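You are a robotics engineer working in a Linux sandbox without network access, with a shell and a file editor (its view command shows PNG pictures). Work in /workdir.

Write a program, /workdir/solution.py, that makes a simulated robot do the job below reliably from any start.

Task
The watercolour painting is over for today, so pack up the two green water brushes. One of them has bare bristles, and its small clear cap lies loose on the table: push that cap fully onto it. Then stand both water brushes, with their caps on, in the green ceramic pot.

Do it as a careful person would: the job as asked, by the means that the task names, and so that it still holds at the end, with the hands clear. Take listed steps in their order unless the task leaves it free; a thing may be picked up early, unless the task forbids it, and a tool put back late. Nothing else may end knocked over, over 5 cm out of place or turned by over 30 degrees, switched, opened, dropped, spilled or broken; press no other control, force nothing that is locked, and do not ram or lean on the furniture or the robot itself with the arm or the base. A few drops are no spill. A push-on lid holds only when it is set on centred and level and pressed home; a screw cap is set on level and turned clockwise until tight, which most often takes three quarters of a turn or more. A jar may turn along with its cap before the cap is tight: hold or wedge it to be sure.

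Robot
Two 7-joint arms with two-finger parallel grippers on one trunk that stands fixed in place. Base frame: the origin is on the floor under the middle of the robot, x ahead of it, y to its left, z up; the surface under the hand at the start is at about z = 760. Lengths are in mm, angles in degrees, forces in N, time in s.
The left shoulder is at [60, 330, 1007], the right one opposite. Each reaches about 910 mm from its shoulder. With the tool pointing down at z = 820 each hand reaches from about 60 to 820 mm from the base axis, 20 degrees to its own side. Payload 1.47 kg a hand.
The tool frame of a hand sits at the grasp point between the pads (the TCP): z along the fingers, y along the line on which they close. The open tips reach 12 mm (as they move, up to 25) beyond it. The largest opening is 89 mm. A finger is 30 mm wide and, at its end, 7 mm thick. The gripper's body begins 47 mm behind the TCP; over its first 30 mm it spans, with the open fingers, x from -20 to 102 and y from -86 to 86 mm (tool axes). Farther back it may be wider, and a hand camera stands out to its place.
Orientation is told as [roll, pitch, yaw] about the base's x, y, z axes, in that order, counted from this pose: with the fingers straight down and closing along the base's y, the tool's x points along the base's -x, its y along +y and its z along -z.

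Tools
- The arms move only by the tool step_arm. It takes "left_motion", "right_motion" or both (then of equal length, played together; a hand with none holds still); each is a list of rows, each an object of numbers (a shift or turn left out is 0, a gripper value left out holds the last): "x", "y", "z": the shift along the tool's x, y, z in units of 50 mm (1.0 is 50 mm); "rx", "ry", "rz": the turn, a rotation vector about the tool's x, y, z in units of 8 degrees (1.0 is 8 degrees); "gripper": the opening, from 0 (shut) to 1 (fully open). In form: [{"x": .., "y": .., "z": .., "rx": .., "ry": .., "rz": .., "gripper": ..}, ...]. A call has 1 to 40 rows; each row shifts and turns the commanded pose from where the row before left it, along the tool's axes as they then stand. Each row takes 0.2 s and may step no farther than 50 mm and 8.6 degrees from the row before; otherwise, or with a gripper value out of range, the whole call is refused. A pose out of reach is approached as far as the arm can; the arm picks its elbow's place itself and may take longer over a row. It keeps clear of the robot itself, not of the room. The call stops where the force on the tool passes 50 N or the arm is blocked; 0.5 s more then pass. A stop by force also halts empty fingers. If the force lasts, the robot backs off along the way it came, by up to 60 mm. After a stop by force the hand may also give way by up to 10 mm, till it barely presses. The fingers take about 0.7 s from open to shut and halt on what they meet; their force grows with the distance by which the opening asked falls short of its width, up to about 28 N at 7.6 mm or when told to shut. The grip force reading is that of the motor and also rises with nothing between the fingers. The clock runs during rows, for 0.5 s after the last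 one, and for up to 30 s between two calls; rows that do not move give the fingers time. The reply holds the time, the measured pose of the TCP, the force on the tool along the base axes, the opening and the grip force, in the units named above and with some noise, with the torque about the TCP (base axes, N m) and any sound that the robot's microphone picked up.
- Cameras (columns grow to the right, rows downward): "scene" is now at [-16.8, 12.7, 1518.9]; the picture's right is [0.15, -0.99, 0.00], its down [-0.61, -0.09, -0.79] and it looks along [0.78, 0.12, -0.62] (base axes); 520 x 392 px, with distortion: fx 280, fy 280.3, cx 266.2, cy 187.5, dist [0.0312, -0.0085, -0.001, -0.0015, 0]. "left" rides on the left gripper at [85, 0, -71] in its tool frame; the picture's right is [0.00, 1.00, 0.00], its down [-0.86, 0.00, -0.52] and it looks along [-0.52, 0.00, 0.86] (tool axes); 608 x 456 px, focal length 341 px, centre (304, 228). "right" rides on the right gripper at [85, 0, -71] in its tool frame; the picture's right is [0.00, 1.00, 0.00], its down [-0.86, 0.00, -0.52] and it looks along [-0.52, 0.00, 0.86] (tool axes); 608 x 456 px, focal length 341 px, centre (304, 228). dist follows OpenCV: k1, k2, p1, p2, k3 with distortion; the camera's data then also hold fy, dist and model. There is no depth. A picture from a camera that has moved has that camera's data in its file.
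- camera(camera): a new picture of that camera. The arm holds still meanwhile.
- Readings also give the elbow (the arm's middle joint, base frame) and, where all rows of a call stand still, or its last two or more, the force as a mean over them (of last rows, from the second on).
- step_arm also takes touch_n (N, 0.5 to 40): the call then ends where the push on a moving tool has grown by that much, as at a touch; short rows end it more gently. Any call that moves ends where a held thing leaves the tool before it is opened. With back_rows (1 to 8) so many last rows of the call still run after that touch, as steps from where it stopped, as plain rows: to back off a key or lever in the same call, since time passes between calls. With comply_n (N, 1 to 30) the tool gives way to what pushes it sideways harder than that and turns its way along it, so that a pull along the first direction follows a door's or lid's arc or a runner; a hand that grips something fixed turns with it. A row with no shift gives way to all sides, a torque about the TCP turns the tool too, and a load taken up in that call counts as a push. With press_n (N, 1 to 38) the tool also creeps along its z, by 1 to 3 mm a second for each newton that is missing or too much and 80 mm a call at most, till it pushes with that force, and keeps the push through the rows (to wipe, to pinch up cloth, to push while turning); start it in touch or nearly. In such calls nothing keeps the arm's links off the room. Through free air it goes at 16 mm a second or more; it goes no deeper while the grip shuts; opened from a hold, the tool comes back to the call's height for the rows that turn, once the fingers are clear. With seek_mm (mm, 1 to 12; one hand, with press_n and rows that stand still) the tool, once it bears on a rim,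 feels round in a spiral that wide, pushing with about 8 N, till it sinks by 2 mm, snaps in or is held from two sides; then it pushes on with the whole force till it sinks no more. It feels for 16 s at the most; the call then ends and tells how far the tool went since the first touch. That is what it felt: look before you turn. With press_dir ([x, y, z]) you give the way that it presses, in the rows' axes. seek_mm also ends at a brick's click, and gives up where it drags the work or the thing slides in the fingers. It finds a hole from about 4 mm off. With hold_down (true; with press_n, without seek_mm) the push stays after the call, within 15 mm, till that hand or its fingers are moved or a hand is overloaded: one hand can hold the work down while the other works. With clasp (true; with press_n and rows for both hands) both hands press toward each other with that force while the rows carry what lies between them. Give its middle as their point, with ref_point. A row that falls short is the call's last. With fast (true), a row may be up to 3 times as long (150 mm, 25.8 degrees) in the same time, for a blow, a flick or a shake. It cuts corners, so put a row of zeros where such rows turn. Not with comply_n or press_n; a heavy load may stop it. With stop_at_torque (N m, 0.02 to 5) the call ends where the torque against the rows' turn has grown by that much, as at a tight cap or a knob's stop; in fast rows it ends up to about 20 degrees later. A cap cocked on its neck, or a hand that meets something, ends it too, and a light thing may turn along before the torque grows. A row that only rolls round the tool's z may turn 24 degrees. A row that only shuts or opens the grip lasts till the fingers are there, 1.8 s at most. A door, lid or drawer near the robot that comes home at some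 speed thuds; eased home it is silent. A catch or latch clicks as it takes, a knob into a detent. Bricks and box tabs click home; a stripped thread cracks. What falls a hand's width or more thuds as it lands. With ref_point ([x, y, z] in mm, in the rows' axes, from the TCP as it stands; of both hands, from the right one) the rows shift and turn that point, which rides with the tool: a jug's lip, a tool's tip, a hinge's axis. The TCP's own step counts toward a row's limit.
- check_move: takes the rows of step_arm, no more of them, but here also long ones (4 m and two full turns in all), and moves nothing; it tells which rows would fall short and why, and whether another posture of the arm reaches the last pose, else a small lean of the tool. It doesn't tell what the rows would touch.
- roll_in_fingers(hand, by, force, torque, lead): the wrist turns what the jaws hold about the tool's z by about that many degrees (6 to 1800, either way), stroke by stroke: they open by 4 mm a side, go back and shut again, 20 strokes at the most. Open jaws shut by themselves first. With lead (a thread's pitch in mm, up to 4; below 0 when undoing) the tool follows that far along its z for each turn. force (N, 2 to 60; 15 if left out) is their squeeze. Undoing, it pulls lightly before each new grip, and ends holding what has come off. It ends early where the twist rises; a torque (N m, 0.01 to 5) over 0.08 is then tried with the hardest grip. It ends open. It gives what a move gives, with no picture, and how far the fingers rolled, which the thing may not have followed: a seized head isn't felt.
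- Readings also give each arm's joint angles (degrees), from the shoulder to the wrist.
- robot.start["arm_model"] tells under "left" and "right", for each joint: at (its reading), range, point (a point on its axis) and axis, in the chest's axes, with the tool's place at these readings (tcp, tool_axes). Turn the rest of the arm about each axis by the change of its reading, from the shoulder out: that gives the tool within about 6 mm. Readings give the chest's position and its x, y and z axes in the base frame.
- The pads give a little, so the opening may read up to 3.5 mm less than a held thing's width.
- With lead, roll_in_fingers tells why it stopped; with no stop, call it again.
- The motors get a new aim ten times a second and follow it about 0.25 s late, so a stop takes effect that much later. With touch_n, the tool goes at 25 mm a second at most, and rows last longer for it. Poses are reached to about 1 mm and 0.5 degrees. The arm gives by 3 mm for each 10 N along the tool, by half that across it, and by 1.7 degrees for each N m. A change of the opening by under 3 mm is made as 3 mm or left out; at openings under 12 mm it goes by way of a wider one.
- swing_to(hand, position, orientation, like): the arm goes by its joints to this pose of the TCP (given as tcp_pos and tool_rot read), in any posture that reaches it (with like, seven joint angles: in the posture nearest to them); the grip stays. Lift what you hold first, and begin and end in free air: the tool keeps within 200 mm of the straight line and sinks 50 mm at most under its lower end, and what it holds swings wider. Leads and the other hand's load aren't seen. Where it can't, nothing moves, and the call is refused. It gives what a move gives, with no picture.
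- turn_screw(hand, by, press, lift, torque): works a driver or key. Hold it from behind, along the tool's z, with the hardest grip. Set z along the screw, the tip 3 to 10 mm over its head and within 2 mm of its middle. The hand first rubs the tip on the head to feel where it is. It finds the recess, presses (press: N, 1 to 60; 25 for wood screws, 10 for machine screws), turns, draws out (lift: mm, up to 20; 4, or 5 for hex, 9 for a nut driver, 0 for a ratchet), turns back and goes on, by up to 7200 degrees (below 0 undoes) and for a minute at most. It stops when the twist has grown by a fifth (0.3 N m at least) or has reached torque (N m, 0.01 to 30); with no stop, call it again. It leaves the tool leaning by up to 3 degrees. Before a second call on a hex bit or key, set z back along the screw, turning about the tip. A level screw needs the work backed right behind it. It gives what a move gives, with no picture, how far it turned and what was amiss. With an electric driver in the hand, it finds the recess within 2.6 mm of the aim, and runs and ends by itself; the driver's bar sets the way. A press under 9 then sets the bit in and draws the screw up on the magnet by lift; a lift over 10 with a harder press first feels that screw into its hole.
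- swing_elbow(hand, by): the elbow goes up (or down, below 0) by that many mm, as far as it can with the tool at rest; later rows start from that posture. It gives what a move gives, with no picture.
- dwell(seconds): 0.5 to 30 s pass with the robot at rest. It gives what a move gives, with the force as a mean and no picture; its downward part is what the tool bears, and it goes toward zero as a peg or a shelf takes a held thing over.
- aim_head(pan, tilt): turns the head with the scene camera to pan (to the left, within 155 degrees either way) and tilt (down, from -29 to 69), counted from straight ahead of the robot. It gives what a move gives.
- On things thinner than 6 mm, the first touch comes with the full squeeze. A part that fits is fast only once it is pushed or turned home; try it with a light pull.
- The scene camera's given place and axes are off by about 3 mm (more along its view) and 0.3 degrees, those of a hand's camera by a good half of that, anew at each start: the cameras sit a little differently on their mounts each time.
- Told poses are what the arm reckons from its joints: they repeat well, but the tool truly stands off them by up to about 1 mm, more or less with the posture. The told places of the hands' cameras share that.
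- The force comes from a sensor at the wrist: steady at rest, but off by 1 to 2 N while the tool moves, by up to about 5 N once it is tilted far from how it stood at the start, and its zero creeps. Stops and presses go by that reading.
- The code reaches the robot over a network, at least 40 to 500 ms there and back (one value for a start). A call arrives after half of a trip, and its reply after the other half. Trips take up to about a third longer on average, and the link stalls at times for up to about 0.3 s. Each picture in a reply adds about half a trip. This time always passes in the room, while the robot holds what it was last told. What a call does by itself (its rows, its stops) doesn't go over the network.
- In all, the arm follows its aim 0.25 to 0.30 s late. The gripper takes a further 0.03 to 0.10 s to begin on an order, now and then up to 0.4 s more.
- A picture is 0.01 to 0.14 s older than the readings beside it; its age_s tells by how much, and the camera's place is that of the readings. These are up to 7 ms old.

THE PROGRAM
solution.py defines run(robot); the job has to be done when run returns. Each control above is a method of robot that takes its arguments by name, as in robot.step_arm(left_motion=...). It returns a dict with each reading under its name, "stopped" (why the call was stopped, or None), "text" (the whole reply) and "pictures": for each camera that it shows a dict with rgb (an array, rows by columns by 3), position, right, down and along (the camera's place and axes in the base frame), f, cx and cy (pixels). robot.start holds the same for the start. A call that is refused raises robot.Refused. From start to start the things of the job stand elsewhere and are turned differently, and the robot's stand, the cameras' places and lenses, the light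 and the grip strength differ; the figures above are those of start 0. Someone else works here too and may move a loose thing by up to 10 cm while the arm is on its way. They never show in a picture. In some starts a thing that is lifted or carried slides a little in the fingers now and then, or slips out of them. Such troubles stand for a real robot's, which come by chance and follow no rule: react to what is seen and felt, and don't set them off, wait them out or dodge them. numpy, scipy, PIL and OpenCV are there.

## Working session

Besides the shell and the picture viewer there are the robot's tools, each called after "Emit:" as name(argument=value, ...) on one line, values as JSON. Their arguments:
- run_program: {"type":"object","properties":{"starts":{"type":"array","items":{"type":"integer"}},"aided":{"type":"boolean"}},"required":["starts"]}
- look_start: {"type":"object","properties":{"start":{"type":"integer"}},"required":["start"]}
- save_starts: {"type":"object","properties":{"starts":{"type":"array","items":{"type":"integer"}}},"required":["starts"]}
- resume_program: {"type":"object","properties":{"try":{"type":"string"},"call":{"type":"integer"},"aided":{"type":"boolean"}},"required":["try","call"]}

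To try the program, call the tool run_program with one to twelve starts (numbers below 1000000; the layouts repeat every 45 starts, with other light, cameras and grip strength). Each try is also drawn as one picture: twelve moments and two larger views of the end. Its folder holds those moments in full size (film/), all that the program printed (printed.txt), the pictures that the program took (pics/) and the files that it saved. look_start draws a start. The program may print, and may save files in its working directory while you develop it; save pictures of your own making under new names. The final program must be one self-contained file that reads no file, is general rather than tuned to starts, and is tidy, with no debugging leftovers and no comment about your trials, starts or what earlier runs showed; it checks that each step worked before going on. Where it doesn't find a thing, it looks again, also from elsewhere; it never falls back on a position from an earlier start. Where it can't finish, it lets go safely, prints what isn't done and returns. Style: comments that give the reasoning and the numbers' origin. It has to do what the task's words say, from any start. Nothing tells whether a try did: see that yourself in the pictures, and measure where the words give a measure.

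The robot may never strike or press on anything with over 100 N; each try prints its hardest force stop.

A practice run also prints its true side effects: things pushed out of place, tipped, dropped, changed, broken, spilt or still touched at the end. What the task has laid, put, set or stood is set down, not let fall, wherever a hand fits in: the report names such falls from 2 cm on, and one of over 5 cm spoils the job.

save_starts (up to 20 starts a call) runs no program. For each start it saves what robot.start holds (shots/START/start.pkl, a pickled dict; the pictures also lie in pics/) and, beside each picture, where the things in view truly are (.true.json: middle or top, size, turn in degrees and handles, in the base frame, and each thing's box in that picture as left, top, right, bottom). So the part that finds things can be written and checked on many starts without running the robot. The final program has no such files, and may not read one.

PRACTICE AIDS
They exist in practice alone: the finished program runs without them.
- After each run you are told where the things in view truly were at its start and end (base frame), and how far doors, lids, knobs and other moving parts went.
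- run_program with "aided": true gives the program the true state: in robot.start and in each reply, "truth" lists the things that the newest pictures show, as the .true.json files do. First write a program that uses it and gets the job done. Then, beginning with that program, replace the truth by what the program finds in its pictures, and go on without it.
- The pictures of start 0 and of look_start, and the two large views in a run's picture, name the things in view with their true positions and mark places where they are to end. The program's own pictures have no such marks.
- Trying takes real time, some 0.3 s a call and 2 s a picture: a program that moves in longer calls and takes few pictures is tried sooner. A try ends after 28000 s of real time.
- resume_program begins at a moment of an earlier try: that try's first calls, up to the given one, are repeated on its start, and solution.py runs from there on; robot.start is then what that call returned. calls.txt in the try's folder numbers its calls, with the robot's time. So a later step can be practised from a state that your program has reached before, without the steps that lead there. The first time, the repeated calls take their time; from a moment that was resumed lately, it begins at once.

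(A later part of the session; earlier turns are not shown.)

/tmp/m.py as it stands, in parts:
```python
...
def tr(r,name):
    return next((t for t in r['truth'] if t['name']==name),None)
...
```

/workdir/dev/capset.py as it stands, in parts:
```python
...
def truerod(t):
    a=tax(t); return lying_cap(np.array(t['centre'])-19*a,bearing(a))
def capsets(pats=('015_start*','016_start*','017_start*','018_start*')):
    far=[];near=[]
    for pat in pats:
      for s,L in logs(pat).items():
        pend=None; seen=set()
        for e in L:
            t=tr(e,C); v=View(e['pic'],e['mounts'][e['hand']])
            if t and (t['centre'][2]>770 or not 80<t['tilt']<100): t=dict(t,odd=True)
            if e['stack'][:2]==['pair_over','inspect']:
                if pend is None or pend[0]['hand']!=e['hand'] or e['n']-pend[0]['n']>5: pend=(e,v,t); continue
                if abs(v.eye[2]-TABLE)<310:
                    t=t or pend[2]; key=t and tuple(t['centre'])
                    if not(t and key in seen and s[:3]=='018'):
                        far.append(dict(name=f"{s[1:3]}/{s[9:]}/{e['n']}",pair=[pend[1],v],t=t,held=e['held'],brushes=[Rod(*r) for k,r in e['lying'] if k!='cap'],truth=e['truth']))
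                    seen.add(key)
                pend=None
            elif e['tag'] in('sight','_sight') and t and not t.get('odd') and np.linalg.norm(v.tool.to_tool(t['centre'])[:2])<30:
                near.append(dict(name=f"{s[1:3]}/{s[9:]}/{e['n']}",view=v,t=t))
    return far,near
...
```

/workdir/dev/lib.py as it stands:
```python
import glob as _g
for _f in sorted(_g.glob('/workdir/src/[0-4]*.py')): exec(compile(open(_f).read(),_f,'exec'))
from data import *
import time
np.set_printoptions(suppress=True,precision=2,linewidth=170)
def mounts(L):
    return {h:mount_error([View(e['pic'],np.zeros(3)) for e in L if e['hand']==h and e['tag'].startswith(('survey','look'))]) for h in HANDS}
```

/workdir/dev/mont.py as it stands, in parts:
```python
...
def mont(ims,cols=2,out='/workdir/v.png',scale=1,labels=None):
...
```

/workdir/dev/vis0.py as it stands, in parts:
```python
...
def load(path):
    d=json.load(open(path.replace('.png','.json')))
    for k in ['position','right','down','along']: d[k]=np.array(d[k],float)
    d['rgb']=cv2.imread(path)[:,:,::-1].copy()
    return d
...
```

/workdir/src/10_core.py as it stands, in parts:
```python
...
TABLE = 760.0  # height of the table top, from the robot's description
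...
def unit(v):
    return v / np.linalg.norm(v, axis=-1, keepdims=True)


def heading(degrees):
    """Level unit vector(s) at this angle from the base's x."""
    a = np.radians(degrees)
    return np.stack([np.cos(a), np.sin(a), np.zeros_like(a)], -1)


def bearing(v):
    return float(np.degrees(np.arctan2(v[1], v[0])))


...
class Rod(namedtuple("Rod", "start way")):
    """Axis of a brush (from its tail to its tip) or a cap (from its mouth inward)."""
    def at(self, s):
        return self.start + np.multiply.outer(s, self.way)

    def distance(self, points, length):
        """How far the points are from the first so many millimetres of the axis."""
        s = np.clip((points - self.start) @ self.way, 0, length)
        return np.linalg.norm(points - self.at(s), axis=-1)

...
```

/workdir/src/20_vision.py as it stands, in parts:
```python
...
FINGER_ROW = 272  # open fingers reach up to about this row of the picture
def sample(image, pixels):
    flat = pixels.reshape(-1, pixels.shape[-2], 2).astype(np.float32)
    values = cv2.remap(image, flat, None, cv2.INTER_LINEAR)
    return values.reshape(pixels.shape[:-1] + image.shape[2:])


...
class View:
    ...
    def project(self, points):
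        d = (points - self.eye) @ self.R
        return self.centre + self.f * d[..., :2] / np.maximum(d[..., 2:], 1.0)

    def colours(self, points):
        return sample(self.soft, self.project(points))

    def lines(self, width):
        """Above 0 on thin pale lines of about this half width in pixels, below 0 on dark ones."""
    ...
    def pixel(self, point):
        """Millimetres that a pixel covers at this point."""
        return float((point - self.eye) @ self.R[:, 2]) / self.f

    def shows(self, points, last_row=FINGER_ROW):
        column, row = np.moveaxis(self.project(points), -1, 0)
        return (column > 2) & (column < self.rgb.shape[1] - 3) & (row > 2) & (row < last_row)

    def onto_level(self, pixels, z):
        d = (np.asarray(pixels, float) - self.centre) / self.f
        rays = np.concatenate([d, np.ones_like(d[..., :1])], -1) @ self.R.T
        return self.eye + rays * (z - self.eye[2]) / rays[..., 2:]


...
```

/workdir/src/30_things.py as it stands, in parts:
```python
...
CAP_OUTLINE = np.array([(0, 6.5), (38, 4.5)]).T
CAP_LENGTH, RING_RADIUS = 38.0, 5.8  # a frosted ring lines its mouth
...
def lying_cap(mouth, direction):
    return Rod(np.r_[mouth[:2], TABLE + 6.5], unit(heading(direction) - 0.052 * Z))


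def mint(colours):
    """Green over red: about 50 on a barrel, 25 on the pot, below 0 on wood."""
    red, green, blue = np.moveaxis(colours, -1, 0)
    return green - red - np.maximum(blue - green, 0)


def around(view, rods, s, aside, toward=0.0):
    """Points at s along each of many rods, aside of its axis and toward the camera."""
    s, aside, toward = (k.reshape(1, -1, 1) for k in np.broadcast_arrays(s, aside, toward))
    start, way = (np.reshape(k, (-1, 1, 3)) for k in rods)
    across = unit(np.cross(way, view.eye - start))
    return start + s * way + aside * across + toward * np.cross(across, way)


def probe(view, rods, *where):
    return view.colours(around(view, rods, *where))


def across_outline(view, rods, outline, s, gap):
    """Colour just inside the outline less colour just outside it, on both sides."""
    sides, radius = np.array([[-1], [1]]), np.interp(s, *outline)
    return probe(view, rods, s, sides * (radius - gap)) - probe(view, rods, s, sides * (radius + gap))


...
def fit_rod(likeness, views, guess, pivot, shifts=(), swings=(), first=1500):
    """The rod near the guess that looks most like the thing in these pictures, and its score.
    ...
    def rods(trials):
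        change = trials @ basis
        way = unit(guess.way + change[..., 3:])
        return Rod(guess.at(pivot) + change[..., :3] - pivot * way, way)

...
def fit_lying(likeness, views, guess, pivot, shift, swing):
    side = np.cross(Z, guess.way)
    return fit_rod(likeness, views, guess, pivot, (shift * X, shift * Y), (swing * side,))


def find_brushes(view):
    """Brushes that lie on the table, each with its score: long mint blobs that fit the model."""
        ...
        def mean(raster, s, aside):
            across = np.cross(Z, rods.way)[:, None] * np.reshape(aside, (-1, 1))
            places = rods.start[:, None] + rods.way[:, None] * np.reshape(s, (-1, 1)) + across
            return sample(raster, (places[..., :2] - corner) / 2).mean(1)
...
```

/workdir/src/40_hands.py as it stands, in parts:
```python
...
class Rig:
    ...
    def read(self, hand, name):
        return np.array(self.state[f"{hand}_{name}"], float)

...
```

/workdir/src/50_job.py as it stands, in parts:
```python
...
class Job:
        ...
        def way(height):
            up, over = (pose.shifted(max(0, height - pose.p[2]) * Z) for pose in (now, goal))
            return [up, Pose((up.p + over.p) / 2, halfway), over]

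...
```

View /workdir/v.png

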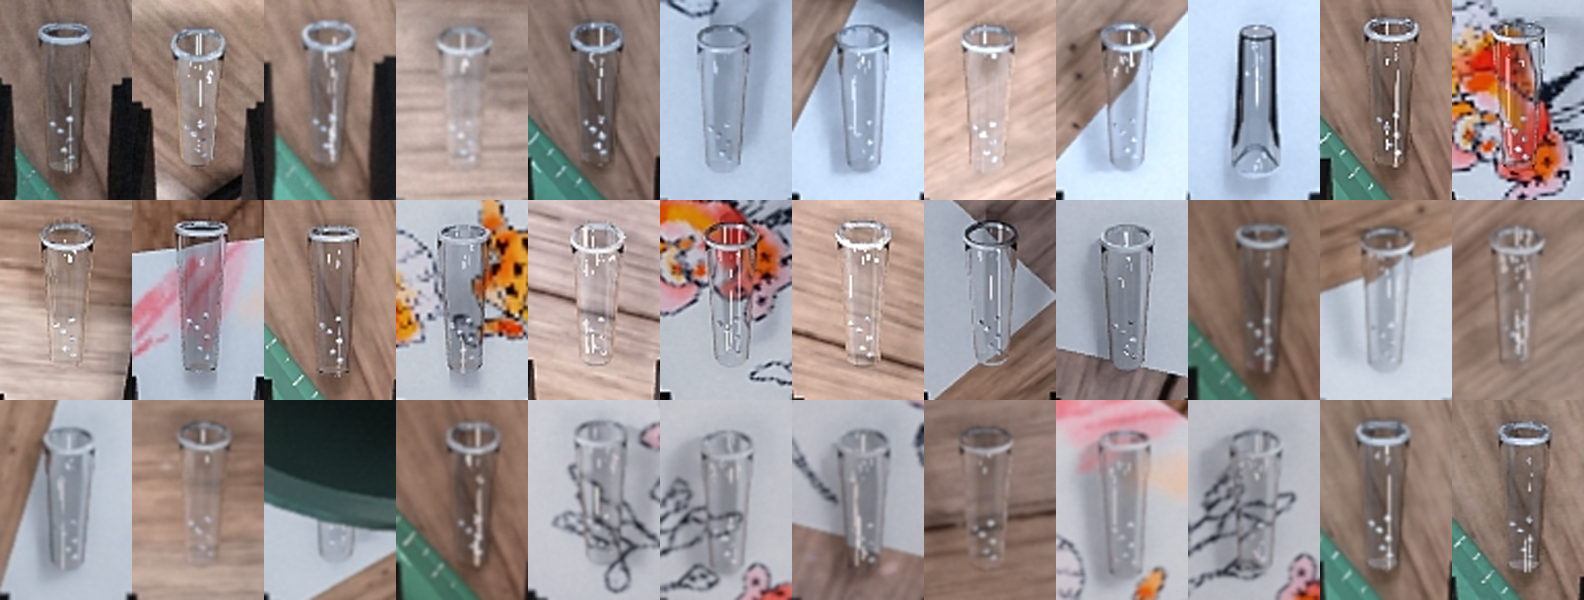

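```bash
cd /workdir; cat > dev/cap1.py <<'E'
def redrawn(a,b):
    along = unit((b.eye - a.eye) * [1, 1, 0]); across = np.cross(along, Z)
    width = a.rgb.shape[1]
    corners = a.onto_level([(0, 0), (width, 0), (0, FINGER_ROW), (width, FINGER_ROW)], TABLE)
    u, w = corners @ along, corners @ across
    return (np.arange(u.min() - 64, u.max())[None, :, None] * along + np.arange(w.min(), w.max())[:, None, None] * across + TABLE * Z)
def blur(im,s): return cv2.GaussianBlur(im,(0,0),s)
PAR=dict(tol=0.25,k=4,op=1.0,sur=1.0,cs=30)
def mismatch(pair):
    a,b=pair; grid=redrawn(a,b); seen=a.shows(grid)&b.shows(grid)
    def fine(v,g):
        im=v.colours(g)[...,2]; return im-blur(im,3)
    fa,fb=fine(a,grid),fine(b,grid)
    m=(seen&(np.abs(fa)<25)&(np.abs(fb)<25)).astype(np.float32)
    warp=np.eye(2,3,dtype=np.float32)
    shift,_=cv2.phaseCorrelate(np.tanh(fa/8)*seen,np.tanh(fb/8)*seen)
    warp[:,2]=shift
    try: _,warp=cv2.findTransformECC(np.tanh(fa/8)*seen,np.tanh(fb/8),warp,cv2.MOTION_AFFINE,(3,20,1e-4),b.shows(grid).astype(np.uint8),1)
    except cv2.error: print('ecc')
    gb=cv2.warpAffine(grid.astype(np.float32),warp,grid.shape[1::-1],flags=cv2.INTER_LINEAR|cv2.WARP_INVERSE_MAP,borderMode=cv2.BORDER_REPLICATE)
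    A,B=a.colours(grid),b.colours(gb); fb=fine(b,gb)
    d=np.abs(fa-fb); noise=np.median(d[seen])
    d=np.tanh(np.maximum(d-PAR['tol']*np.minimum(np.abs(fa),np.abs(fb))-noise,0)/(PAR['k']*noise))*seen
    co=blur(A-B,2); co=np.abs(co-blur(co,15)).max(-1)
    solid=np.maximum(np.clip(co/PAR['cs']-0.5,0,1),np.clip(2-np.minimum(blur(A,1.5).max(-1),blur(B,1.5).max(-1))/35,0,1))*seen
    return grid,seen,d.astype(np.float32),solid.astype(np.float32),A,warp
def spots(pair,brushes,n=8,pre=None):
    grid,seen,d,solid,A,_=pre or mismatch(pair)
    known=np.any([r.distance(grid+6*Z,155)<13 for r in brushes]+[~seen],0)
    free=(~known).astype(np.float32); d=d*free; solid=solid*free
    off=np.mgrid[-34:35,-34:35][::-1].transpose(1,2,0); best=np.full(d.shape,-9.); ang=np.zeros(d.shape)
    for t in range(0,180,15):
        h=heading(t)[:2]; u=np.abs(off@h); w=np.abs(off@[-h[1],h[0]])
        ins=((u<20)&(w<7)).astype(np.float32); sur=((u<32)&(w<17)&~((u<25)&(w<11))).astype(np.float32)
        f=lambda im,k: cv2.filter2D(im,-1,k/k.sum(),borderType=cv2.BORDER_CONSTANT)
        sc=f(d-PAR['op']*solid,ins)/np.maximum(f(free,ins),0.75)-PAR['sur']*f(d*(1-solid),sur)/np.maximum(f(free,sur),0.5)
        ang[sc>best]=t; best=np.maximum(best,sc)
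    out=[]; b=best.copy()
    for _ in range(n):
        r,c=np.unravel_index(np.argmax(b),b.shape); h=heading(ang[r,c]); way=h[0]*(grid[0,1]-grid[0,0])+h[1]*(grid[1,0]-grid[0,0])
        out.append((grid[r,c],way,b[r,c])); cv2.circle(b,(int(c),int(r)),18,-9,-1)
    return out,best
E
cat > dev/t14.py <<'E'
from capset import *
exec(open('/workdir/dev/cap1.py').read())
far,near=capsets(); ims=[];R=[]
for f in far:
    t=f['t']; br=f['brushes']+[r for v in f['pair'] for r,_ in find_brushes(v)]; f['brushes']=br
    pre=mismatch(f['pair']); out,best=spots(f['pair'],br,pre=pre)
    vis=t and not t.get('odd') and all(v.shows(truerod(t).at([0,38])).all() for v in f['pair'])
    rank=None; f['vis']=vis; f['spots']=out
    if vis:
        ds=[np.linalg.norm((o[0]-t['centre'])[:2]) for o in out]; rank=next((i for i,x in enumerate(ds) if x<12),-1)
        R.append(f"{f['name']}:{rank}({out[rank][2]:.2f},{ds[rank]:.0f})")
    if vis and rank!=0 and len(ims)<12:
        grid,seen,d,solid,A,w=pre; im=np.vstack([A[...,::-1],np.dstack([d*255,d*255,np.maximum(d,solid)*255])]).astype(np.uint8).copy()
        for i,o in enumerate(out[:4]):
            r,c=np.unravel_index(np.argmin(np.linalg.norm(grid-o[0],axis=-1)),d.shape); cv2.putText(im,str(i),(int(c),int(r)),0,0.5,(0,0,255),1)
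        r,c=np.unravel_index(np.argmin(np.linalg.norm(grid-t['centre'],axis=-1)),d.shape); cv2.circle(im,(int(c),int(r)+d.shape[0]),26,(0,255,0)); ims.append(im[:,64:])
print(' '.join(R)); mont(ims[:6],3)
for f in far:
    for v in f['pair']: v.line_maps={}
pickle.dump([{k:v for k,v in f.items() if k in('name','spots','vis')}|dict(brushes=[tuple(b) for b in f['brushes']]) for f in far],open('/tmp/spots.pkl','wb'))
E
cd dev; time python3 t14.py
```

```text
15/6/44:0(0.50,5) 16/10/28:0(0.63,2) 16/5/45:0(0.59,4) 16/6/44:0(0.53,4) 17/10/44:0(0.43,1) 17/10/52:0(0.62,3) 17/16/28:0(0.62,2) 17/16/75:0(0.77,2) 17/16/102:0(0.76,3) 17/28/29:0(0.53,3) 17/6/45:0(0.54,5) 17/6/92:0(0.63,2) 17/6/118:0(0.68,1) 18/100/29:1(0.32,0) 18/100/53:0(0.71,4) 18/100/86:0(0.61,4) 18/100/111:0(0.73,2) 18/100/133:0(0.66,3) 18/100/154:0(0.53,1) 18/100/176:0(0.64,2) 18/101/29:1(0.46,3) 18/101/54:0(0.50,6) 18/101/79:0(0.51,2) 18/101/100:0(0.51,2) 18/101/121:0(0.66,4) 18/102/28:0(0.60,3) 18/102/51:0(0.67,2) 18/102/75:0(0.68,0) 18/102/97:0(0.64,3) 18/102/121:0(0.67,1) 18/102/144:0(0.70,2) 18/102/164:0(0.72,1) 18/102/186:0(0.56,3) 18/103/29:1(0.34,1) 18/103/50:0(0.68,2) 18/103/74:0(0.81,3) 18/103/96:0(0.73,1) 18/103/119:0(0.77,6) 18/103/140:0(0.53,2) 18/104/29:0(0.58,1) 18/104/53:0(0.64,3) 18/104/78:0(0.72,3) 18/104/100:0(0.69,3) 18/104/122:0(0.73,4) 18/104/148:0(0.69,1) 18/104/172:0(0.68,1) 18/104/196:0(0.51,1) 18/105/28:1(0.32,4) 18/106/29:7(0.26,2)
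real	1m4.916s
user	1m4.731s
sys	0m2.136s
```

View /workdir/v.png

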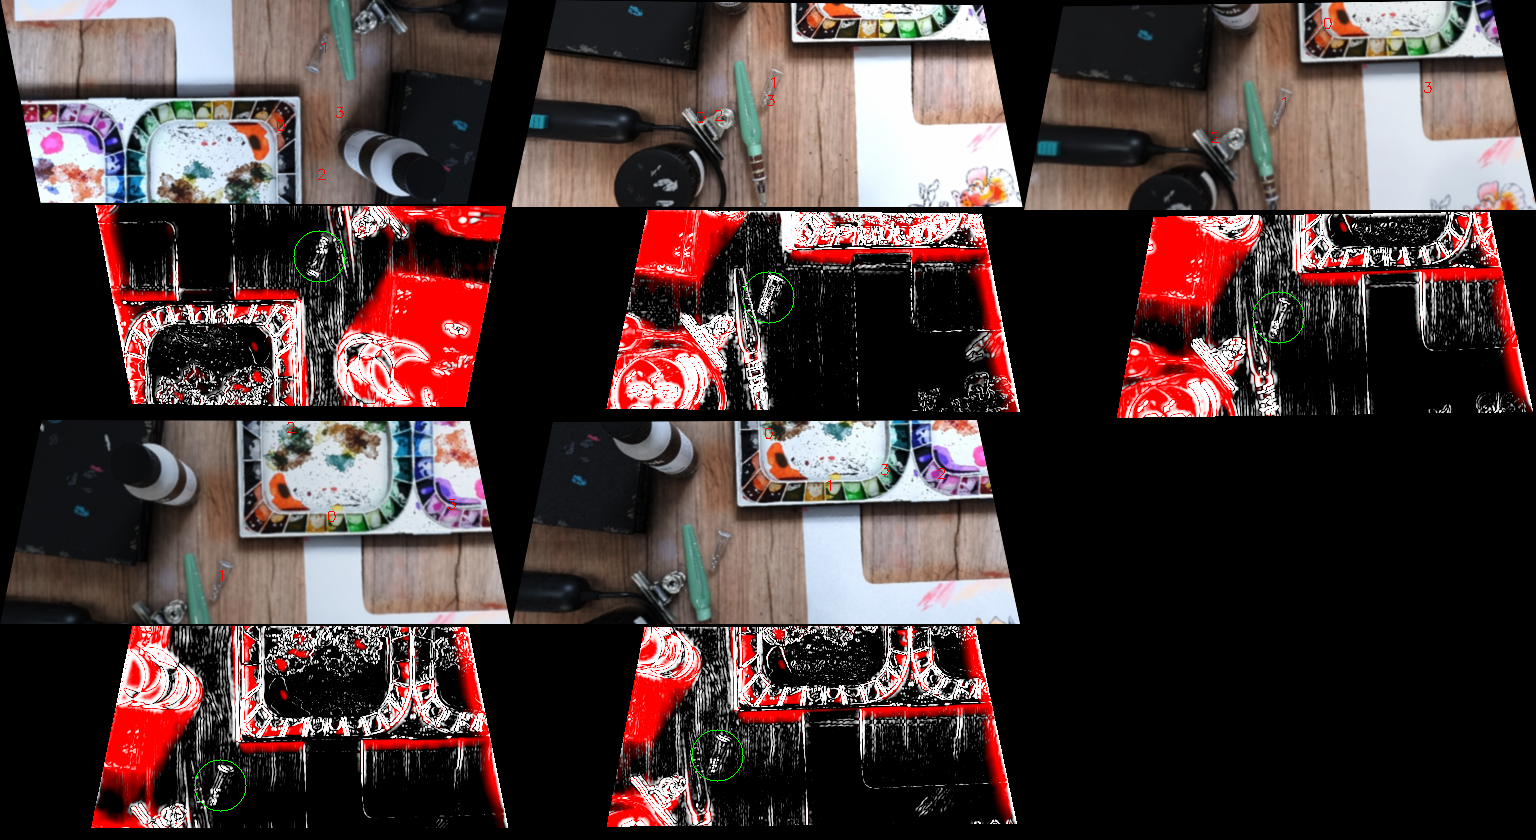

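```bash
cd /workdir/dev; cat > cap1.py <<'E'
def redrawn(a,b):
    along = unit((b.eye - a.eye) * [1, 1, 0]); across = np.cross(along, Z)
    width = a.rgb.shape[1]
    corners = a.onto_level([(0, 0), (width, 0), (0, FINGER_ROW), (width, FINGER_ROW)], TABLE)
    u, w = corners @ along, corners @ across
    return (np.arange(u.min() - 64, u.max())[None, :, None] * along + np.arange(w.min(), w.max())[:, None, None] * across + TABLE * Z)
def blur(im,s): return cv2.GaussianBlur(im,(0,0),s)
def aligned(pair):
    a,b=pair; grid=redrawn(a,b); seen=a.shows(grid)&b.shows(grid)
    def fine(im): return im[...,2]-blur(im[...,2],3)
    A,B=a.colours(grid),b.colours(grid); fa,fb=fine(A),fine(B)
    calm=seen&(blur(np.abs(fa)+np.abs(fb),3)<12)
    warp=np.eye(2,3,dtype=np.float32)
    warp[:,2]=cv2.phaseCorrelate(np.tanh(fa/6)*calm,np.tanh(fb/6)*calm)[0]
    w0=warp.copy()
    try: _,warp=cv2.findTransformECC(np.tanh(fa/6),np.tanh(fb/6),warp,cv2.MOTION_AFFINE,(3,20,1e-4),calm.astype(np.uint8),1)
    except cv2.error: print('ecc')
    gb=cv2.warpAffine(grid.astype(np.float32),warp,grid.shape[1::-1],flags=cv2.INTER_LINEAR|cv2.WARP_INVERSE_MAP,borderMode=cv2.BORDER_REPLICATE)
    B=b.colours(gb)
    return grid,seen,A,B,fa,fine(B),w0,warp
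def mismatch(al,P):
    grid,seen,A,B,fa,fb=al[:6]
    d=np.abs(fa-fb); noise=np.median(d[seen])
    d=np.tanh(np.maximum(d-P['tol']*np.minimum(np.abs(fa),np.abs(fb))-noise,0)/(P['k']*noise))*seen
    co=blur(A-B,2); co=np.abs(co-blur(co,15)).max(-1)
    solid=np.maximum(np.clip(co/P['cs']-0.5,0,1),np.clip(2-np.minimum(blur(A,1.5).max(-1),blur(B,1.5).max(-1))/35,0,1))*seen
    return d.astype(np.float32),solid.astype(np.float32)
off=np.mgrid[-17:18,-17:18][::-1].transpose(1,2,0)*2.
def spotmap(d,solid,free,P):
    d,solid,free=(cv2.resize(k,None,fx=.5,fy=.5,interpolation=cv2.INTER_AREA) for k in (d*free,solid*free,free))
    sc=[]
    for t in range(0,180,15):
        h=heading(t)[:2]; u=np.abs(off@h); w=np.abs(off@[-h[1],h[0]])
        ins=((u<20)&(w<7)).astype(np.float32); sur=((u<32)&(w<17)&~((u<25)&(w<11))).astype(np.float32)
        f=lambda im,k: cv2.filter2D(im,-1,k/k.sum(),borderType=cv2.BORDER_CONSTANT)
        sc.append(f(d-P['op']*solid,ins)/np.maximum(f(free,ins),0.75)-P['sur']*f(d*(1-P['ds']*solid),sur)/np.maximum(f(free,sur),0.5))
    return np.max(sc,0),np.argmax(sc,0)*15
E
cat > t15.py <<'E'
from capset import *
exec(open('/workdir/dev/cap1.py').read())
far,near=capsets(); old=pickle.load(open('/tmp/spots.pkl','rb')); D=[]; W=[]
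for f,o in zip(far,old):
    if not o['vis']: continue
    al=aligned(f['pair']); grid,seen=al[:2]; W.append(np.abs(al[7]-al[6]).ravel()); W[-1][[2,5]]=al[6][:,2]
    free=(~np.any([Rod(*r).distance(grid+6*Z,155)<13 for r in o['brushes']]+[~seen],0)).astype(np.float32)
    dist=cv2.resize(np.linalg.norm((grid-f['t']['centre'])[...,:2],axis=-1),None,fx=.5,fy=.5,interpolation=cv2.INTER_AREA)
    D.append(((None,)+al[1:6],free,dist)); f['pair']=None
print(np.abs(W).max(0))
def ev(P):
    r=[]
    for al,free,dist in D:
        m,_=spotmap(*mismatch(al,P),free,P); r.append((m[dist<8].max(),m[dist>25].max()))
    r=np.array(r); g=np.sort(r[:,0]-r[:,1]); return g[:8].mean(),r,g
P=dict(tol=0.25,k=4,op=1.0,sur=1.0,cs=30,ds=1); best=ev(P)[0]; print(best)
for key,vals in (('ds',(0,.5)),('cs',(12,20,45)),('op',(.5,2)),('tol',(0,.5,1)),('k',(2,8)),('sur',(.6,1.5))):
    for v in vals:
        Q=dict(P,**{key:v}); s=ev(Q)[0]; print(key,v,round(s,3),end=' | ')
        if s>best: best,P=s,Q
s,r,g=ev(P); print(P,s,'\ntrue',np.sort(r[:,0])[:10],'false',np.sort(r[:,1])[-10:],g[:8])
E
time python3 t15.py
```

```text
[0.   0.   1.02 0.   0.01 0.61]
0.07033894
ds 0 0.147 | ds 0.5 0.129 | cs 12 -0.026 | cs 20 0.137 | cs 45 0.13 | op 0.5 0.117 | op 2 0.149 | tol 0 0.097 | tol 0.5 0.116 | tol 1 0.114 | k 2 0.133 | k 8 0.117 | sur 0.6 0.104 | sur 1.5 0.163 | {'tol': 0.25, 'k': 4, 'op': 2, 'sur': 1.5, 'cs': 30, 'ds': 0} 0.16306199 
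true [0.31 0.42 0.42 0.43 0.43 0.44 0.45 0.45 0.46 0.46] false [0.31 0.31 0.32 0.32 0.32 0.33 0.34 0.35 0.35 0.37] [-0.01  0.15  0.17  0.18  0.19  0.21  0.21  0.22]
real	2m14.470s
user	2m13.582s
sys	0m1.869s
```

```bash
cd /workdir/dev; cat > t16.py <<'E'
from capset import *
exec(open('/workdir/dev/cap1.py').read())
from scipy.optimize import minimize
NAMES='ringN ringF side red tint glintE glintM calm end before redwide'.split()
def feats(view,rods,gap):
    px=view.pixel(np.reshape(rods.start,(-1,3))[0]); lines=view.lines(max(0.8,0.6/px))
    def line(*w): return sample(lines,view.project(around(view,rods,*w)))
    an=np.radians(np.arange(-82.5,90,15)); s=np.arange(4,37,2.5); r=np.interp(s,*CAP_OUTLINE); sides=np.array([[-1],[1]])
    step=across_outline(view,rods,CAP_OUTLINE,s,gap+0.4)
    inner=line(s,r*np.linspace(-.6,.6,5)[:,None],0.6*r).reshape(-1,5,len(s)).max(1)
    e=probe(view,rods,np.array([[38-gap-.4],[38+gap+1]]),[-2.5,0,2.5])[...,0]
    wide=probe(view,rods,s,sides*(r+3))[...,0]-probe(view,rods,s,sides*(r*.55))[...,0]
    return np.stack([np.tanh(line(0.,RING_RADIUS*np.sin(an),RING_RADIUS*np.cos(an))/8).mean(1),
      np.tanh(line(0.,RING_RADIUS*np.sin(an),-RING_RADIUS*np.cos(an))/8).mean(1),
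      np.tanh(-line(s,sides*(r-0.2))/4).mean(1),
      np.tanh(-step[...,0]/12).mean(1), np.tanh((step[...,2]-step[...,0])/8).mean(1),
      np.tanh(inner[:,s>21]/8).mean(1),np.tanh(inner[:,s<21]/8).mean(1),
      -np.tanh(np.abs(line(s,sides*(r+2*gap+1.5)))/6).mean(1),
      np.tanh((e[:,3:]-e[:,:3])/12).mean(1), -np.tanh(np.abs(line(np.array([[-7],[-10],[43],[46]]),[-4,0,4]))/6).mean(1),
      np.tanh(wide/15).mean(1)],1)
Wt=np.array([.25,.1,.2,.1,.15,.1,.05,.1,.05,.05,.05])
like=lambda v,r,g: feats(v,r,g)@Wt
def F(views,rod): return np.mean([feats(v,rod,max(.7,1.3*v.pixel(rod.at(13))))[0] for v in views],0)
far,near=capsets(); old=pickle.load(open('/tmp/spots.pkl','rb')); PP={'tol': 0.25, 'k': 4, 'op': 2, 'sur': 1.5, 'cs': 30, 'ds': 0}
rnd=np.random.default_rng(1); cases=[]
for f,o in zip(far,old):
    al=aligned(f['pair']); grid,seen=al[:2]
    free=(~np.any([Rod(*r).distance(grid+6*Z,155)<13 for r in o['brushes']]+[~seen],0)).astype(np.float32)
    m,ang=spotmap(*mismatch(al,PP),free,PP); g=grid[::2,::2]; neg=[]
    for _ in range(3):
        r,c=np.unravel_index(np.argmax(m),m.shape); h=heading(ang[r,c]); way=h[0]*(grid[0,1]-grid[0,0])+h[1]*(grid[1,0]-grid[0,0])
        if not f['t'] or np.linalg.norm((g[r,c]-f['t']['centre'])[:2])>30: neg+=[lying_cap(g[r,c]-19*k*way,bearing(k*way)) for k in (1,-1)]
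        cv2.circle(m,(int(c),int(r)),10,-9,-1)
    cases.append((0,f['pair'],truerod(f['t']) if o['vis'] else None,neg[:4],f['name']))
for f in near:
    v=f['view']; t=truerod(f['t'])
    if v.colours(t.at(np.array([[5.,15]]))).max()<70: continue
    neg=[lying_cap(v.onto_level([rnd.uniform(100,500),rnd.uniform(70,200)],766),rnd.uniform(0,360)) for _ in range(2)]
    cases.append((1,[v],t,neg,f['name']))
XS=[];info=[]
for it in range(2):
    rep=[]
    for kind,views,t,neg,name in cases:
        row={}
        if t is not None:
            p,sp=fit_lying(like,views,t,13,2.5,0.08); XS.append((kind,1,F(views,p))); row['pos']=sp
            fl=lying_cap(t.at(38),bearing(-t.way)); q,sq=fit_lying(like,views,fl,19,5,0.1); row['flip']=sq
            if np.linalg.norm(q.at(19)-t.at(19))<15 and q.way@t.way<0: XS.append((kind,2,F(views,p)-F(views,q)))
        for n in neg:
            q,sq=fit_rod(like,views,n,19,(7*X,7*Y),(0.25*np.cross(Z,n.way),),first=600)
            if t is None or np.linalg.norm(q.at(19)-t.at(19))>25: XS.append((kind,0,F(views,q))); row['neg']=max(row.get('neg',-9),sq)
        rep.append((kind,name,row))
    for kind in (0,1):
        R=[(n,r) for k,n,r in rep if k==kind]
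        print('kind',kind,'pos',np.sort([r['pos'] for n,r in R if 'pos' in r])[:8],'neg',np.sort([r['neg'] for n,r in R if 'neg' in r])[-8:],'flip',np.sort([r['pos']-r['flip'] for n,r in R if 'pos' in r])[:5])
    K=np.array([x[0] for x in XS]);T=np.array([x[1] for x in XS]);A=np.array([x[2] for x in XS])
    def loss(w):
        z=A@w[:-2]; b=w[-2:][K]; m=np.where(T==1,z-b,np.where(T==0,b-z,z*0.7))
        return (np.logaddexp(0,-m)*np.where(T==1,2,1)).sum()+0.15*(w[:-2]**2).sum()
    w=minimize(loss,np.r_[Wt*10,5,5],bounds=[(0,None)]*len(Wt)+[(None,None)]*2).x; Wt=w[:-2]/w[:-2].sum()
    print(dict(zip(NAMES,Wt.round(2).tolist())),w[-2:]/w[:-2].sum(),flush=True)
pickle.dump(XS,open('/tmp/xs.pkl','wb'))
for kind in (0,1): print(kind,'mean pos',A[(K==kind)&(T==1)].mean(0),'\n  neg',A[(K==kind)&(T==0)].mean(0))
E
time python3 t16.py
```

```text
kind 0 pos [0.14 0.22 0.29 0.36 0.36 0.37 0.38 0.39] neg [0.44 0.44 0.44 0.45 0.45 0.47 0.63 0.64] flip [-0.26 -0.12 -0.04 -0.04 -0.02]
kind 1 pos [0.23 0.23 0.25 0.26 0.27 0.28 0.28 0.28] neg [0.47 0.48 0.49 0.5  0.51 0.51 0.52 0.6 ] flip [-0.11 -0.1  -0.09 -0.08 -0.07]
{'ringN': 0.26, 'ringF': 0.0, 'side': 0.33, 'red': 0.14, 'tint': 0.0, 'glintE': 0.07, 'glintM': 0.05, 'calm': 0.0, 'end': 0.0, 'before': 0.09, 'redwide': 0.06} [0.42 0.39]
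kind 0 pos [0.18 0.21 0.42 0.47 0.5  0.5  0.52 0.54] neg [0.4  0.41 0.42 0.43 0.43 0.45 0.46 0.46] flip [-0.19 -0.13 -0.    0.07  0.12]
kind 1 pos [0.33 0.34 0.35 0.37 0.39 0.39 0.39 0.4 ] neg [0.49 0.49 0.51 0.54 0.56 0.57 0.6  0.61] flip [-0.25 -0.16 -0.13 -0.05 -0.01]
{'ringN': 0.24, 'ringF': 0.0, 'side': 0.3, 'red': 0.12, 'tint': 0.02, 'glintE': 0.07, 'glintM': 0.11, 'calm': 0.03, 'end': 0.0, 'before': 0.08, 'redwide': 0.04} [0.43 0.4 ]
0 mean pos [ 0.71  0.37  0.75  0.63  0.44  0.79  0.74 -0.37  0.08 -0.37  0.5 ] 
  neg [ 0.27  0.2   0.15  0.24  0.15  0.39  0.39 -0.29  0.13 -0.27  0.23]
1 mean pos [ 0.85  0.44  0.65  0.54  0.36  0.78  0.71 -0.48 -0.17 -0.44  0.41] 
  neg [ 0.43  0.24  0.23  0.2   0.07  0.49  0.51 -0.4   0.17 -0.34  0.16]
real	3m37.946s
user	3m35.651s
sys	0m4.554s
```

```bash
cd /workdir/dev; python3 - <<'E'
src=open('t16.py').read()
exec(src[:src.index('far,near=capsets()')])
Wt[:]=[.25,0,.3,.12,.02,.07,.1,.03,0,.08,.03]
far,near=capsets(); acc=[];res=[]
for f in near:
    v=f['view']; t=truerod(f['t'])
    if v.colours(t.at(np.array([[5.,15]]))).max()<70: continue
    p,sp=fit_lying(like,[v],t,13,2.5,0.08); p2,sp2=fit_lying(like,[v],t,13,6,0.15)
    s,a=np.mgrid[-10:48:.25,-12:12:.25]; im=v.colours(around(v,p2,s.ravel(),a.ravel())[0].reshape(s.shape+(3,)))
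    im0=v.colours(around(v,t,s.ravel(),a.ravel())[0].reshape(s.shape+(3,)))
    res.append((sp,sp2,f['name'],im0,(p2.start-t.start)@np.c_[t.way,np.cross(Z,t.way)]))
    if sp2>.55: acc.append(im-im[:,[0,-1]].mean((0,1)))
res.sort(key=lambda r:r[0]); print([(r[2],round(r[0],2),round(r[1],2),r[4].round(1).tolist()) for r in res[:10]]); print(np.sort([r[1] for r in res])[:12], np.mean([r[4] for r in res],0),np.std([r[4] for r in res],0))
m=np.mean(acc,0)
for s in (5,12,20,28,35): r=m[int((s+10)*4)-4:int((s+10)*4)+4,:,2].mean(0); r=(r[48:]+r[48:0:-1])/2; print(s,'dark line at',np.argmin(r)/4,'model',np.interp(s,*CAP_OUTLINE).round(2),r.min().round(1))
mont([np.clip(128+3*m,0,255).astype(np.uint8)[...,::-1]]+[r[3].astype(np.uint8)[...,::-1] for r in res[:10]],11,scale=1.5)
E
```

```text
[('18/101/59', 0.34, 0.44, [-4.0, -8.7]), ('18/104/130', 0.34, 0.34, [1.0, -0.2]), ('18/104/127', 0.34, 0.34, [1.2, -0.7]), ('18/101/61', 0.38, 0.42, [0.8, -1.4]), ('18/102/147', 0.38, 0.42, [-5.7, -0.3]), ('18/100/159', 0.39, 0.44, [-7.3, -1.4]), ('18/101/84', 0.39, 0.39, [0.2, -1.6]), ('17/16/63', 0.39, 0.39, [0.2, -0.9]), ('17/16/90', 0.4, 0.4, [0.2, -0.8]), ('17/16/117', 0.41, 0.41, [-0.1, -0.8])]
[0.34 0.34 0.39 0.39 0.4  0.41 0.41 0.42 0.42 0.42 0.43 0.44] [-0.25 -0.37] [1.88 1.27]
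5 dark line at 5.75 model 6.24 -25.4
12 dark line at 5.25 model 5.87 -18.2
20 dark line at 4.75 model 5.45 -19.9
28 dark line at 4.5 model 5.03 -19.0
35 dark line at 4.25 model 4.66 -19.7
```

View /workdir/v.png

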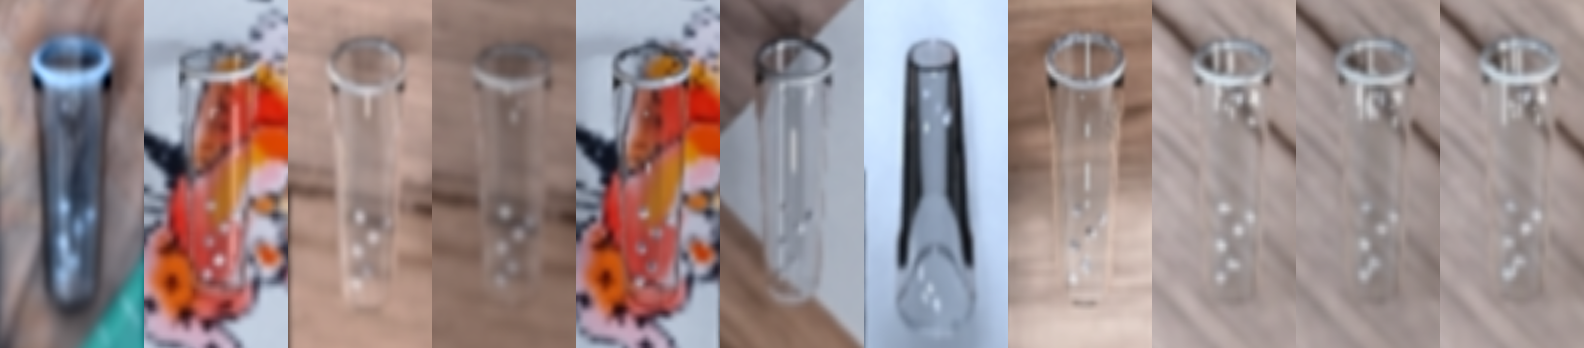

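```bash
cd /workdir/dev; python3 - <<'E'
s=open('t16.py').read()
a=s.index("NAMES="); b=s.index("like=lambda")
s=s[:a]+'''NAMES='ringN ringF side sideabs red tint glintE glintM calm notch before'.split()
def feats(view,rods,gap):
    px=view.pixel(np.reshape(rods.start,(-1,3))[0]); lines=view.lines(max(0.8,0.6/px))
    def line(*w): return sample(lines,view.project(around(view,rods,*w)))
    an=np.radians(np.arange(-82.5,90,15)); s=np.arange(5,37,2.5); r=np.interp(s,*CAP_OUTLINE)-0.55; sides=np.array([[-1],[1]])
    step=probe(view,rods,s,sides*(r-gap))-probe(view,rods,s,sides*(r+gap+1))
    inner=line(s,r*np.linspace(-.6,.6,5)[:,None],0.6*r).reshape(-1,5,len(s)).max(1)
    side=np.tanh(-line(s,sides*r)/4).mean(1)
    return np.stack([np.tanh(line(0.,RING_RADIUS*np.sin(an),RING_RADIUS*np.cos(an))/8).mean(1),
      np.tanh(np.abs(line(0.,RING_RADIUS*np.sin(an),-RING_RADIUS*np.cos(an)))/8).mean(1),
      side,np.abs(side),
      np.tanh(-step[...,0]/12).mean(1), np.tanh((step[...,2]-step[...,0])/8).mean(1),
      np.tanh(inner[:,s>21]/8).mean(1),np.tanh(inner[:,s<21]/8).mean(1),
      -np.tanh(np.abs(line(s,sides*(r+2*gap+2)))/6).mean(1),
      np.tanh(-line(2.7,[-6,6])/8).mean(1), -np.tanh(np.abs(line(np.array([[-7],[-10],[45],[48]]),[-4,0,4]))/6).mean(1)],1)
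Wt=np.array([.24,.05,.1,.15,.08,.05,.08,.08,.05,.07,.05])
'''+s[b:]
s=s.replace("range(2):\n    rep","range(2):\n    rep").replace("p,sp=fit_lying(like,views,t,13,2.5,0.08);","p,sp=fit_lying(like,views,t,13,2.5,0.08); p9,s9=fit_lying(like,views,t,13,8,0.25); row['err']=np.linalg.norm((p9.at([0,38])-t.at([0,38])),axis=1).max();")
s=s.replace("""'flip',np.sort""","""'err',np.sort([r['err'] for n,r in R if 'pos' in r])[-6:],'flip',np.sort""")
s=s.replace("    cases.append((1,[v],t,neg,f['name']))","    neg=[n for n in neg if v.colours(n.at(np.linspace(-10,48,20))[None]).min()>70 and mint(v.colours(n.at(np.linspace(-10,48,20))[None])).max()<15 and not(tr_sc(f) is not None and np.linalg.norm(n.at(19)-tr_sc(f))<45)]\n    cases.append((1,[v],t,neg,f['name']))")
s=s.replace("far,near=capsets()","tr_sc=lambda f: f['sc']\nfar,near=capsets()")
s+="\nfor k,n,r in rep:\n    if 'pos' in r and (r['pos']<0.42 or r['err']>4 or r['pos']<r['flip']+.03) or r.get('neg',0)>.48: print(k,n,{a:round(float(b),2) for a,b in r.items()})\n"
open('t16.py','w').write(s)
c=open('capset.py').read().replace("view=v,t=t))","view=v,t=t,sc=tr(e,SC) and np.array(tr(e,SC)['centre'])))"); open('capset.py','w').write(c)
E
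time python3 t16.py
```

```text
kind 0 pos [0.17 0.22 0.33 0.45 0.46 0.46 0.5  0.51] neg [0.41 0.43 0.44 0.44 0.45 0.48 0.48 0.48] err [ 2.35  2.51  2.6   2.81  8.1  11.58] flip [-0.27 -0.19  0.01  0.08  0.09]
kind 1 pos [0.35 0.39 0.39 0.41 0.42 0.42 0.43 0.43] neg [0.37 0.37 0.37 0.4  0.4  0.4  0.4  0.44] err [ 5.2   6.8   9.84 11.48 14.68 15.99] flip [-0.16 -0.13 -0.1  -0.05  0.06]
{'ringN': 0.2, 'ringF': 0.06, 'side': 0.09, 'sideabs': 0.2, 'red': 0.12, 'tint': 0.07, 'glintE': 0.09, 'glintM': 0.0, 'calm': 0.0, 'notch': 0.1, 'before': 0.08} [0.43 0.36]
kind 0 pos [0.16 0.2  0.34 0.45 0.47 0.48 0.5  0.51] neg [0.41 0.42 0.42 0.43 0.43 0.43 0.44 0.48] err [ 2.43  2.49  2.65  2.86  8.08 11.59] flip [-0.25 -0.21 -0.01  0.11  0.11]
kind 1 pos [0.32 0.39 0.4  0.4  0.41 0.41 0.42 0.42] neg [0.35 0.37 0.38 0.39 0.39 0.4  0.41 0.41] err [ 4.4   4.9   5.14  5.74 10.28 10.87] flip [-0.2  -0.17 -0.09 -0.01  0.04]
{'ringN': 0.22, 'ringF': 0.05, 'side': 0.07, 'sideabs': 0.23, 'red': 0.12, 'tint': 0.06, 'glintE': 0.08, 'glintM': 0.0, 'calm': 0.0, 'notch': 0.08, 'before': 0.09} [0.43 0.36]
0 mean pos [ 0.7   0.69  0.78  0.78  0.61  0.47  0.85  0.76 -0.37  0.55 -0.35] 
  neg [ 0.3   0.43  0.13  0.2   0.16  0.15  0.44  0.43 -0.31  0.3  -0.31]
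1 mean pos [ 0.86  0.79  0.64  0.68  0.52  0.36  0.82  0.74 -0.48  0.94 -0.43] 
  neg [ 0.35  0.42  0.12  0.23  0.16  0.06  0.46  0.48 -0.33  0.44 -0.29]
0 18/100/154 {'err': 2.49, 'pos': 0.34, 'flip': 0.55, 'neg': 0.19}
0 18/102/186 {'err': 8.08, 'pos': 0.2, 'flip': 0.45, 'neg': 0.11}
0 18/104/196 {'err': 11.59, 'pos': 0.16, 'flip': 0.18, 'neg': 0.26}
1 16/10/71 {'err': 5.14, 'pos': 0.57, 'flip': 0.35, 'neg': 0.24}
1 16/5/92 {'err': 4.4, 'pos': 0.68, 'flip': 0.51, 'neg': 0.11}
1 16/5/94 {'err': 4.9, 'pos': 0.69, 'flip': 0.51, 'neg': 0.16}
1 17/16/63 {'err': 1.46, 'pos': 0.4, 'flip': 0.3, 'neg': 0.41}
1 18/100/58 {'err': 3.11, 'pos': 0.4, 'flip': 0.36, 'neg': 0.38}
1 18/100/157 {'err': 5.74, 'pos': 0.39, 'flip': 0.56, 'neg': 0.32}
1 18/100/159 {'err': 10.87, 'pos': 0.32, 'flip': 0.52, 'neg': 0.24}
1 18/101/59 {'err': 10.28, 'pos': 0.41, 'flip': 0.49, 'neg': 0.39}
1 18/101/61 {'err': 1.37, 'pos': 0.44, 'flip': 0.45, 'neg': 0.19}
1 18/103/124 {'err': 2.91, 'pos': 0.41, 'flip': 0.3, 'neg': 0.19}
1 18/104/130 {'err': 1.9, 'pos': 0.42, 'flip': 0.28, 'neg': 0.32}
real	3m12.980s
user	3m9.670s
sys	0m5.119s
```

```bash
cd /workdir/dev; cat > moved.py <<'E'
import sys; from data import *
for pat in sys.argv[1:]:
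  for f in sorted(glob.glob(f'/workdir/runs/{pat}/log.pkl')):
    L=pickle.load(open(f,'rb')); T={}; out=[]
    for e in L:
        for t in e.get('truth') or []:
            n=t['name']
            if 'centre' not in t or 'disc magnet' in n or 'handle' in n or 'cord' in n: continue
            if n in T and np.linalg.norm(np.subtract(t['centre'],T[n]))>6:
                if n not in (C,P,S,SC) or (t['centre'][2]<775 and T[n][2]<775): out.append(f"{e.get('n')}:{n[:22]} {np.subtract(t['centre'],T[n])[:2].round().tolist()}")
            T[n]=t['centre']
    if out: print(f.split('/')[-2],out[:6])
E
python3 moved.py '012*' '014*' '015*' '016*' '017*' '018*'; sed -n 1,200p ../runs/018_start105/trace.txt | grep -B4 -A3 "STOP" | cut -c1-170 | head -12;  grep -B3 -A1 "STOP" ../runs/018_start100/trace.txt | cut -c1-170
```

```text
012_start4 ['None:spare water brush cap [2.0, -7.0]']
012_start6 ['None:spare water brush cap [1.0, -6.0]']
018_start104 ['112:stamped watercolour ca [-9.0, -4.0]']
[28 55] CAP [750.0, 180.0, 765.0] -112.0 93
[28 55] plan_grasp left cap cost 5.5 proper False [ 2.  -0.  20.8] z[ 0.13 -0.05 -0.99]
[37 69] feel_down left early 0.3
[41 72] check_hold left cap c[-15.8  -0.1  19.9] w[-1.   -0.   -0.07] 12.4 true[-16.1  -0.2  20.2][-1.    0.02 -0.09] [0.77]
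[42 76] STOP stopped in row 10 (left hand): the held thing left the tool; the commanded pose is now the measured one
[42 76] TROUBLE the left arm was stopped: stopped in row 10 (left hand): the held thing left the tool; the commanded pose is now the measured one
[49 87] inspect [731. 126. 810.] ['bare brush [ 652.3 -254.8  764.4] [-0.01  1.    0.05]', 'capped brush [778.6 212.  764.4] [-0.98 -0.19  0.05]']
[49 87] CAP [751.0, 180.0, 810.0] -111.0 93
[53 89] plan_grasp left cap cost 0.0 proper True [14.   0.  18.5] z[ 0.  0. -1.]
[61 103] feel_down left early 2.5
[65 106] check_hold left cap c[-18.4  -0.1  19.5] w[-1.   -0.   -0.08] 12.5 true[-5.3 -0.4 21.5][-1.   -0.02  0.05] [0.89]
[66 112] STOP stopped in row 27 (left hand): the held thing left the tool; the commanded pose is now the measured one
[66 112] TROUBLE the left arm was stopped: stopped in row 27 (left hand): the held thing left the tool; the commanded pose is now the measured one
```

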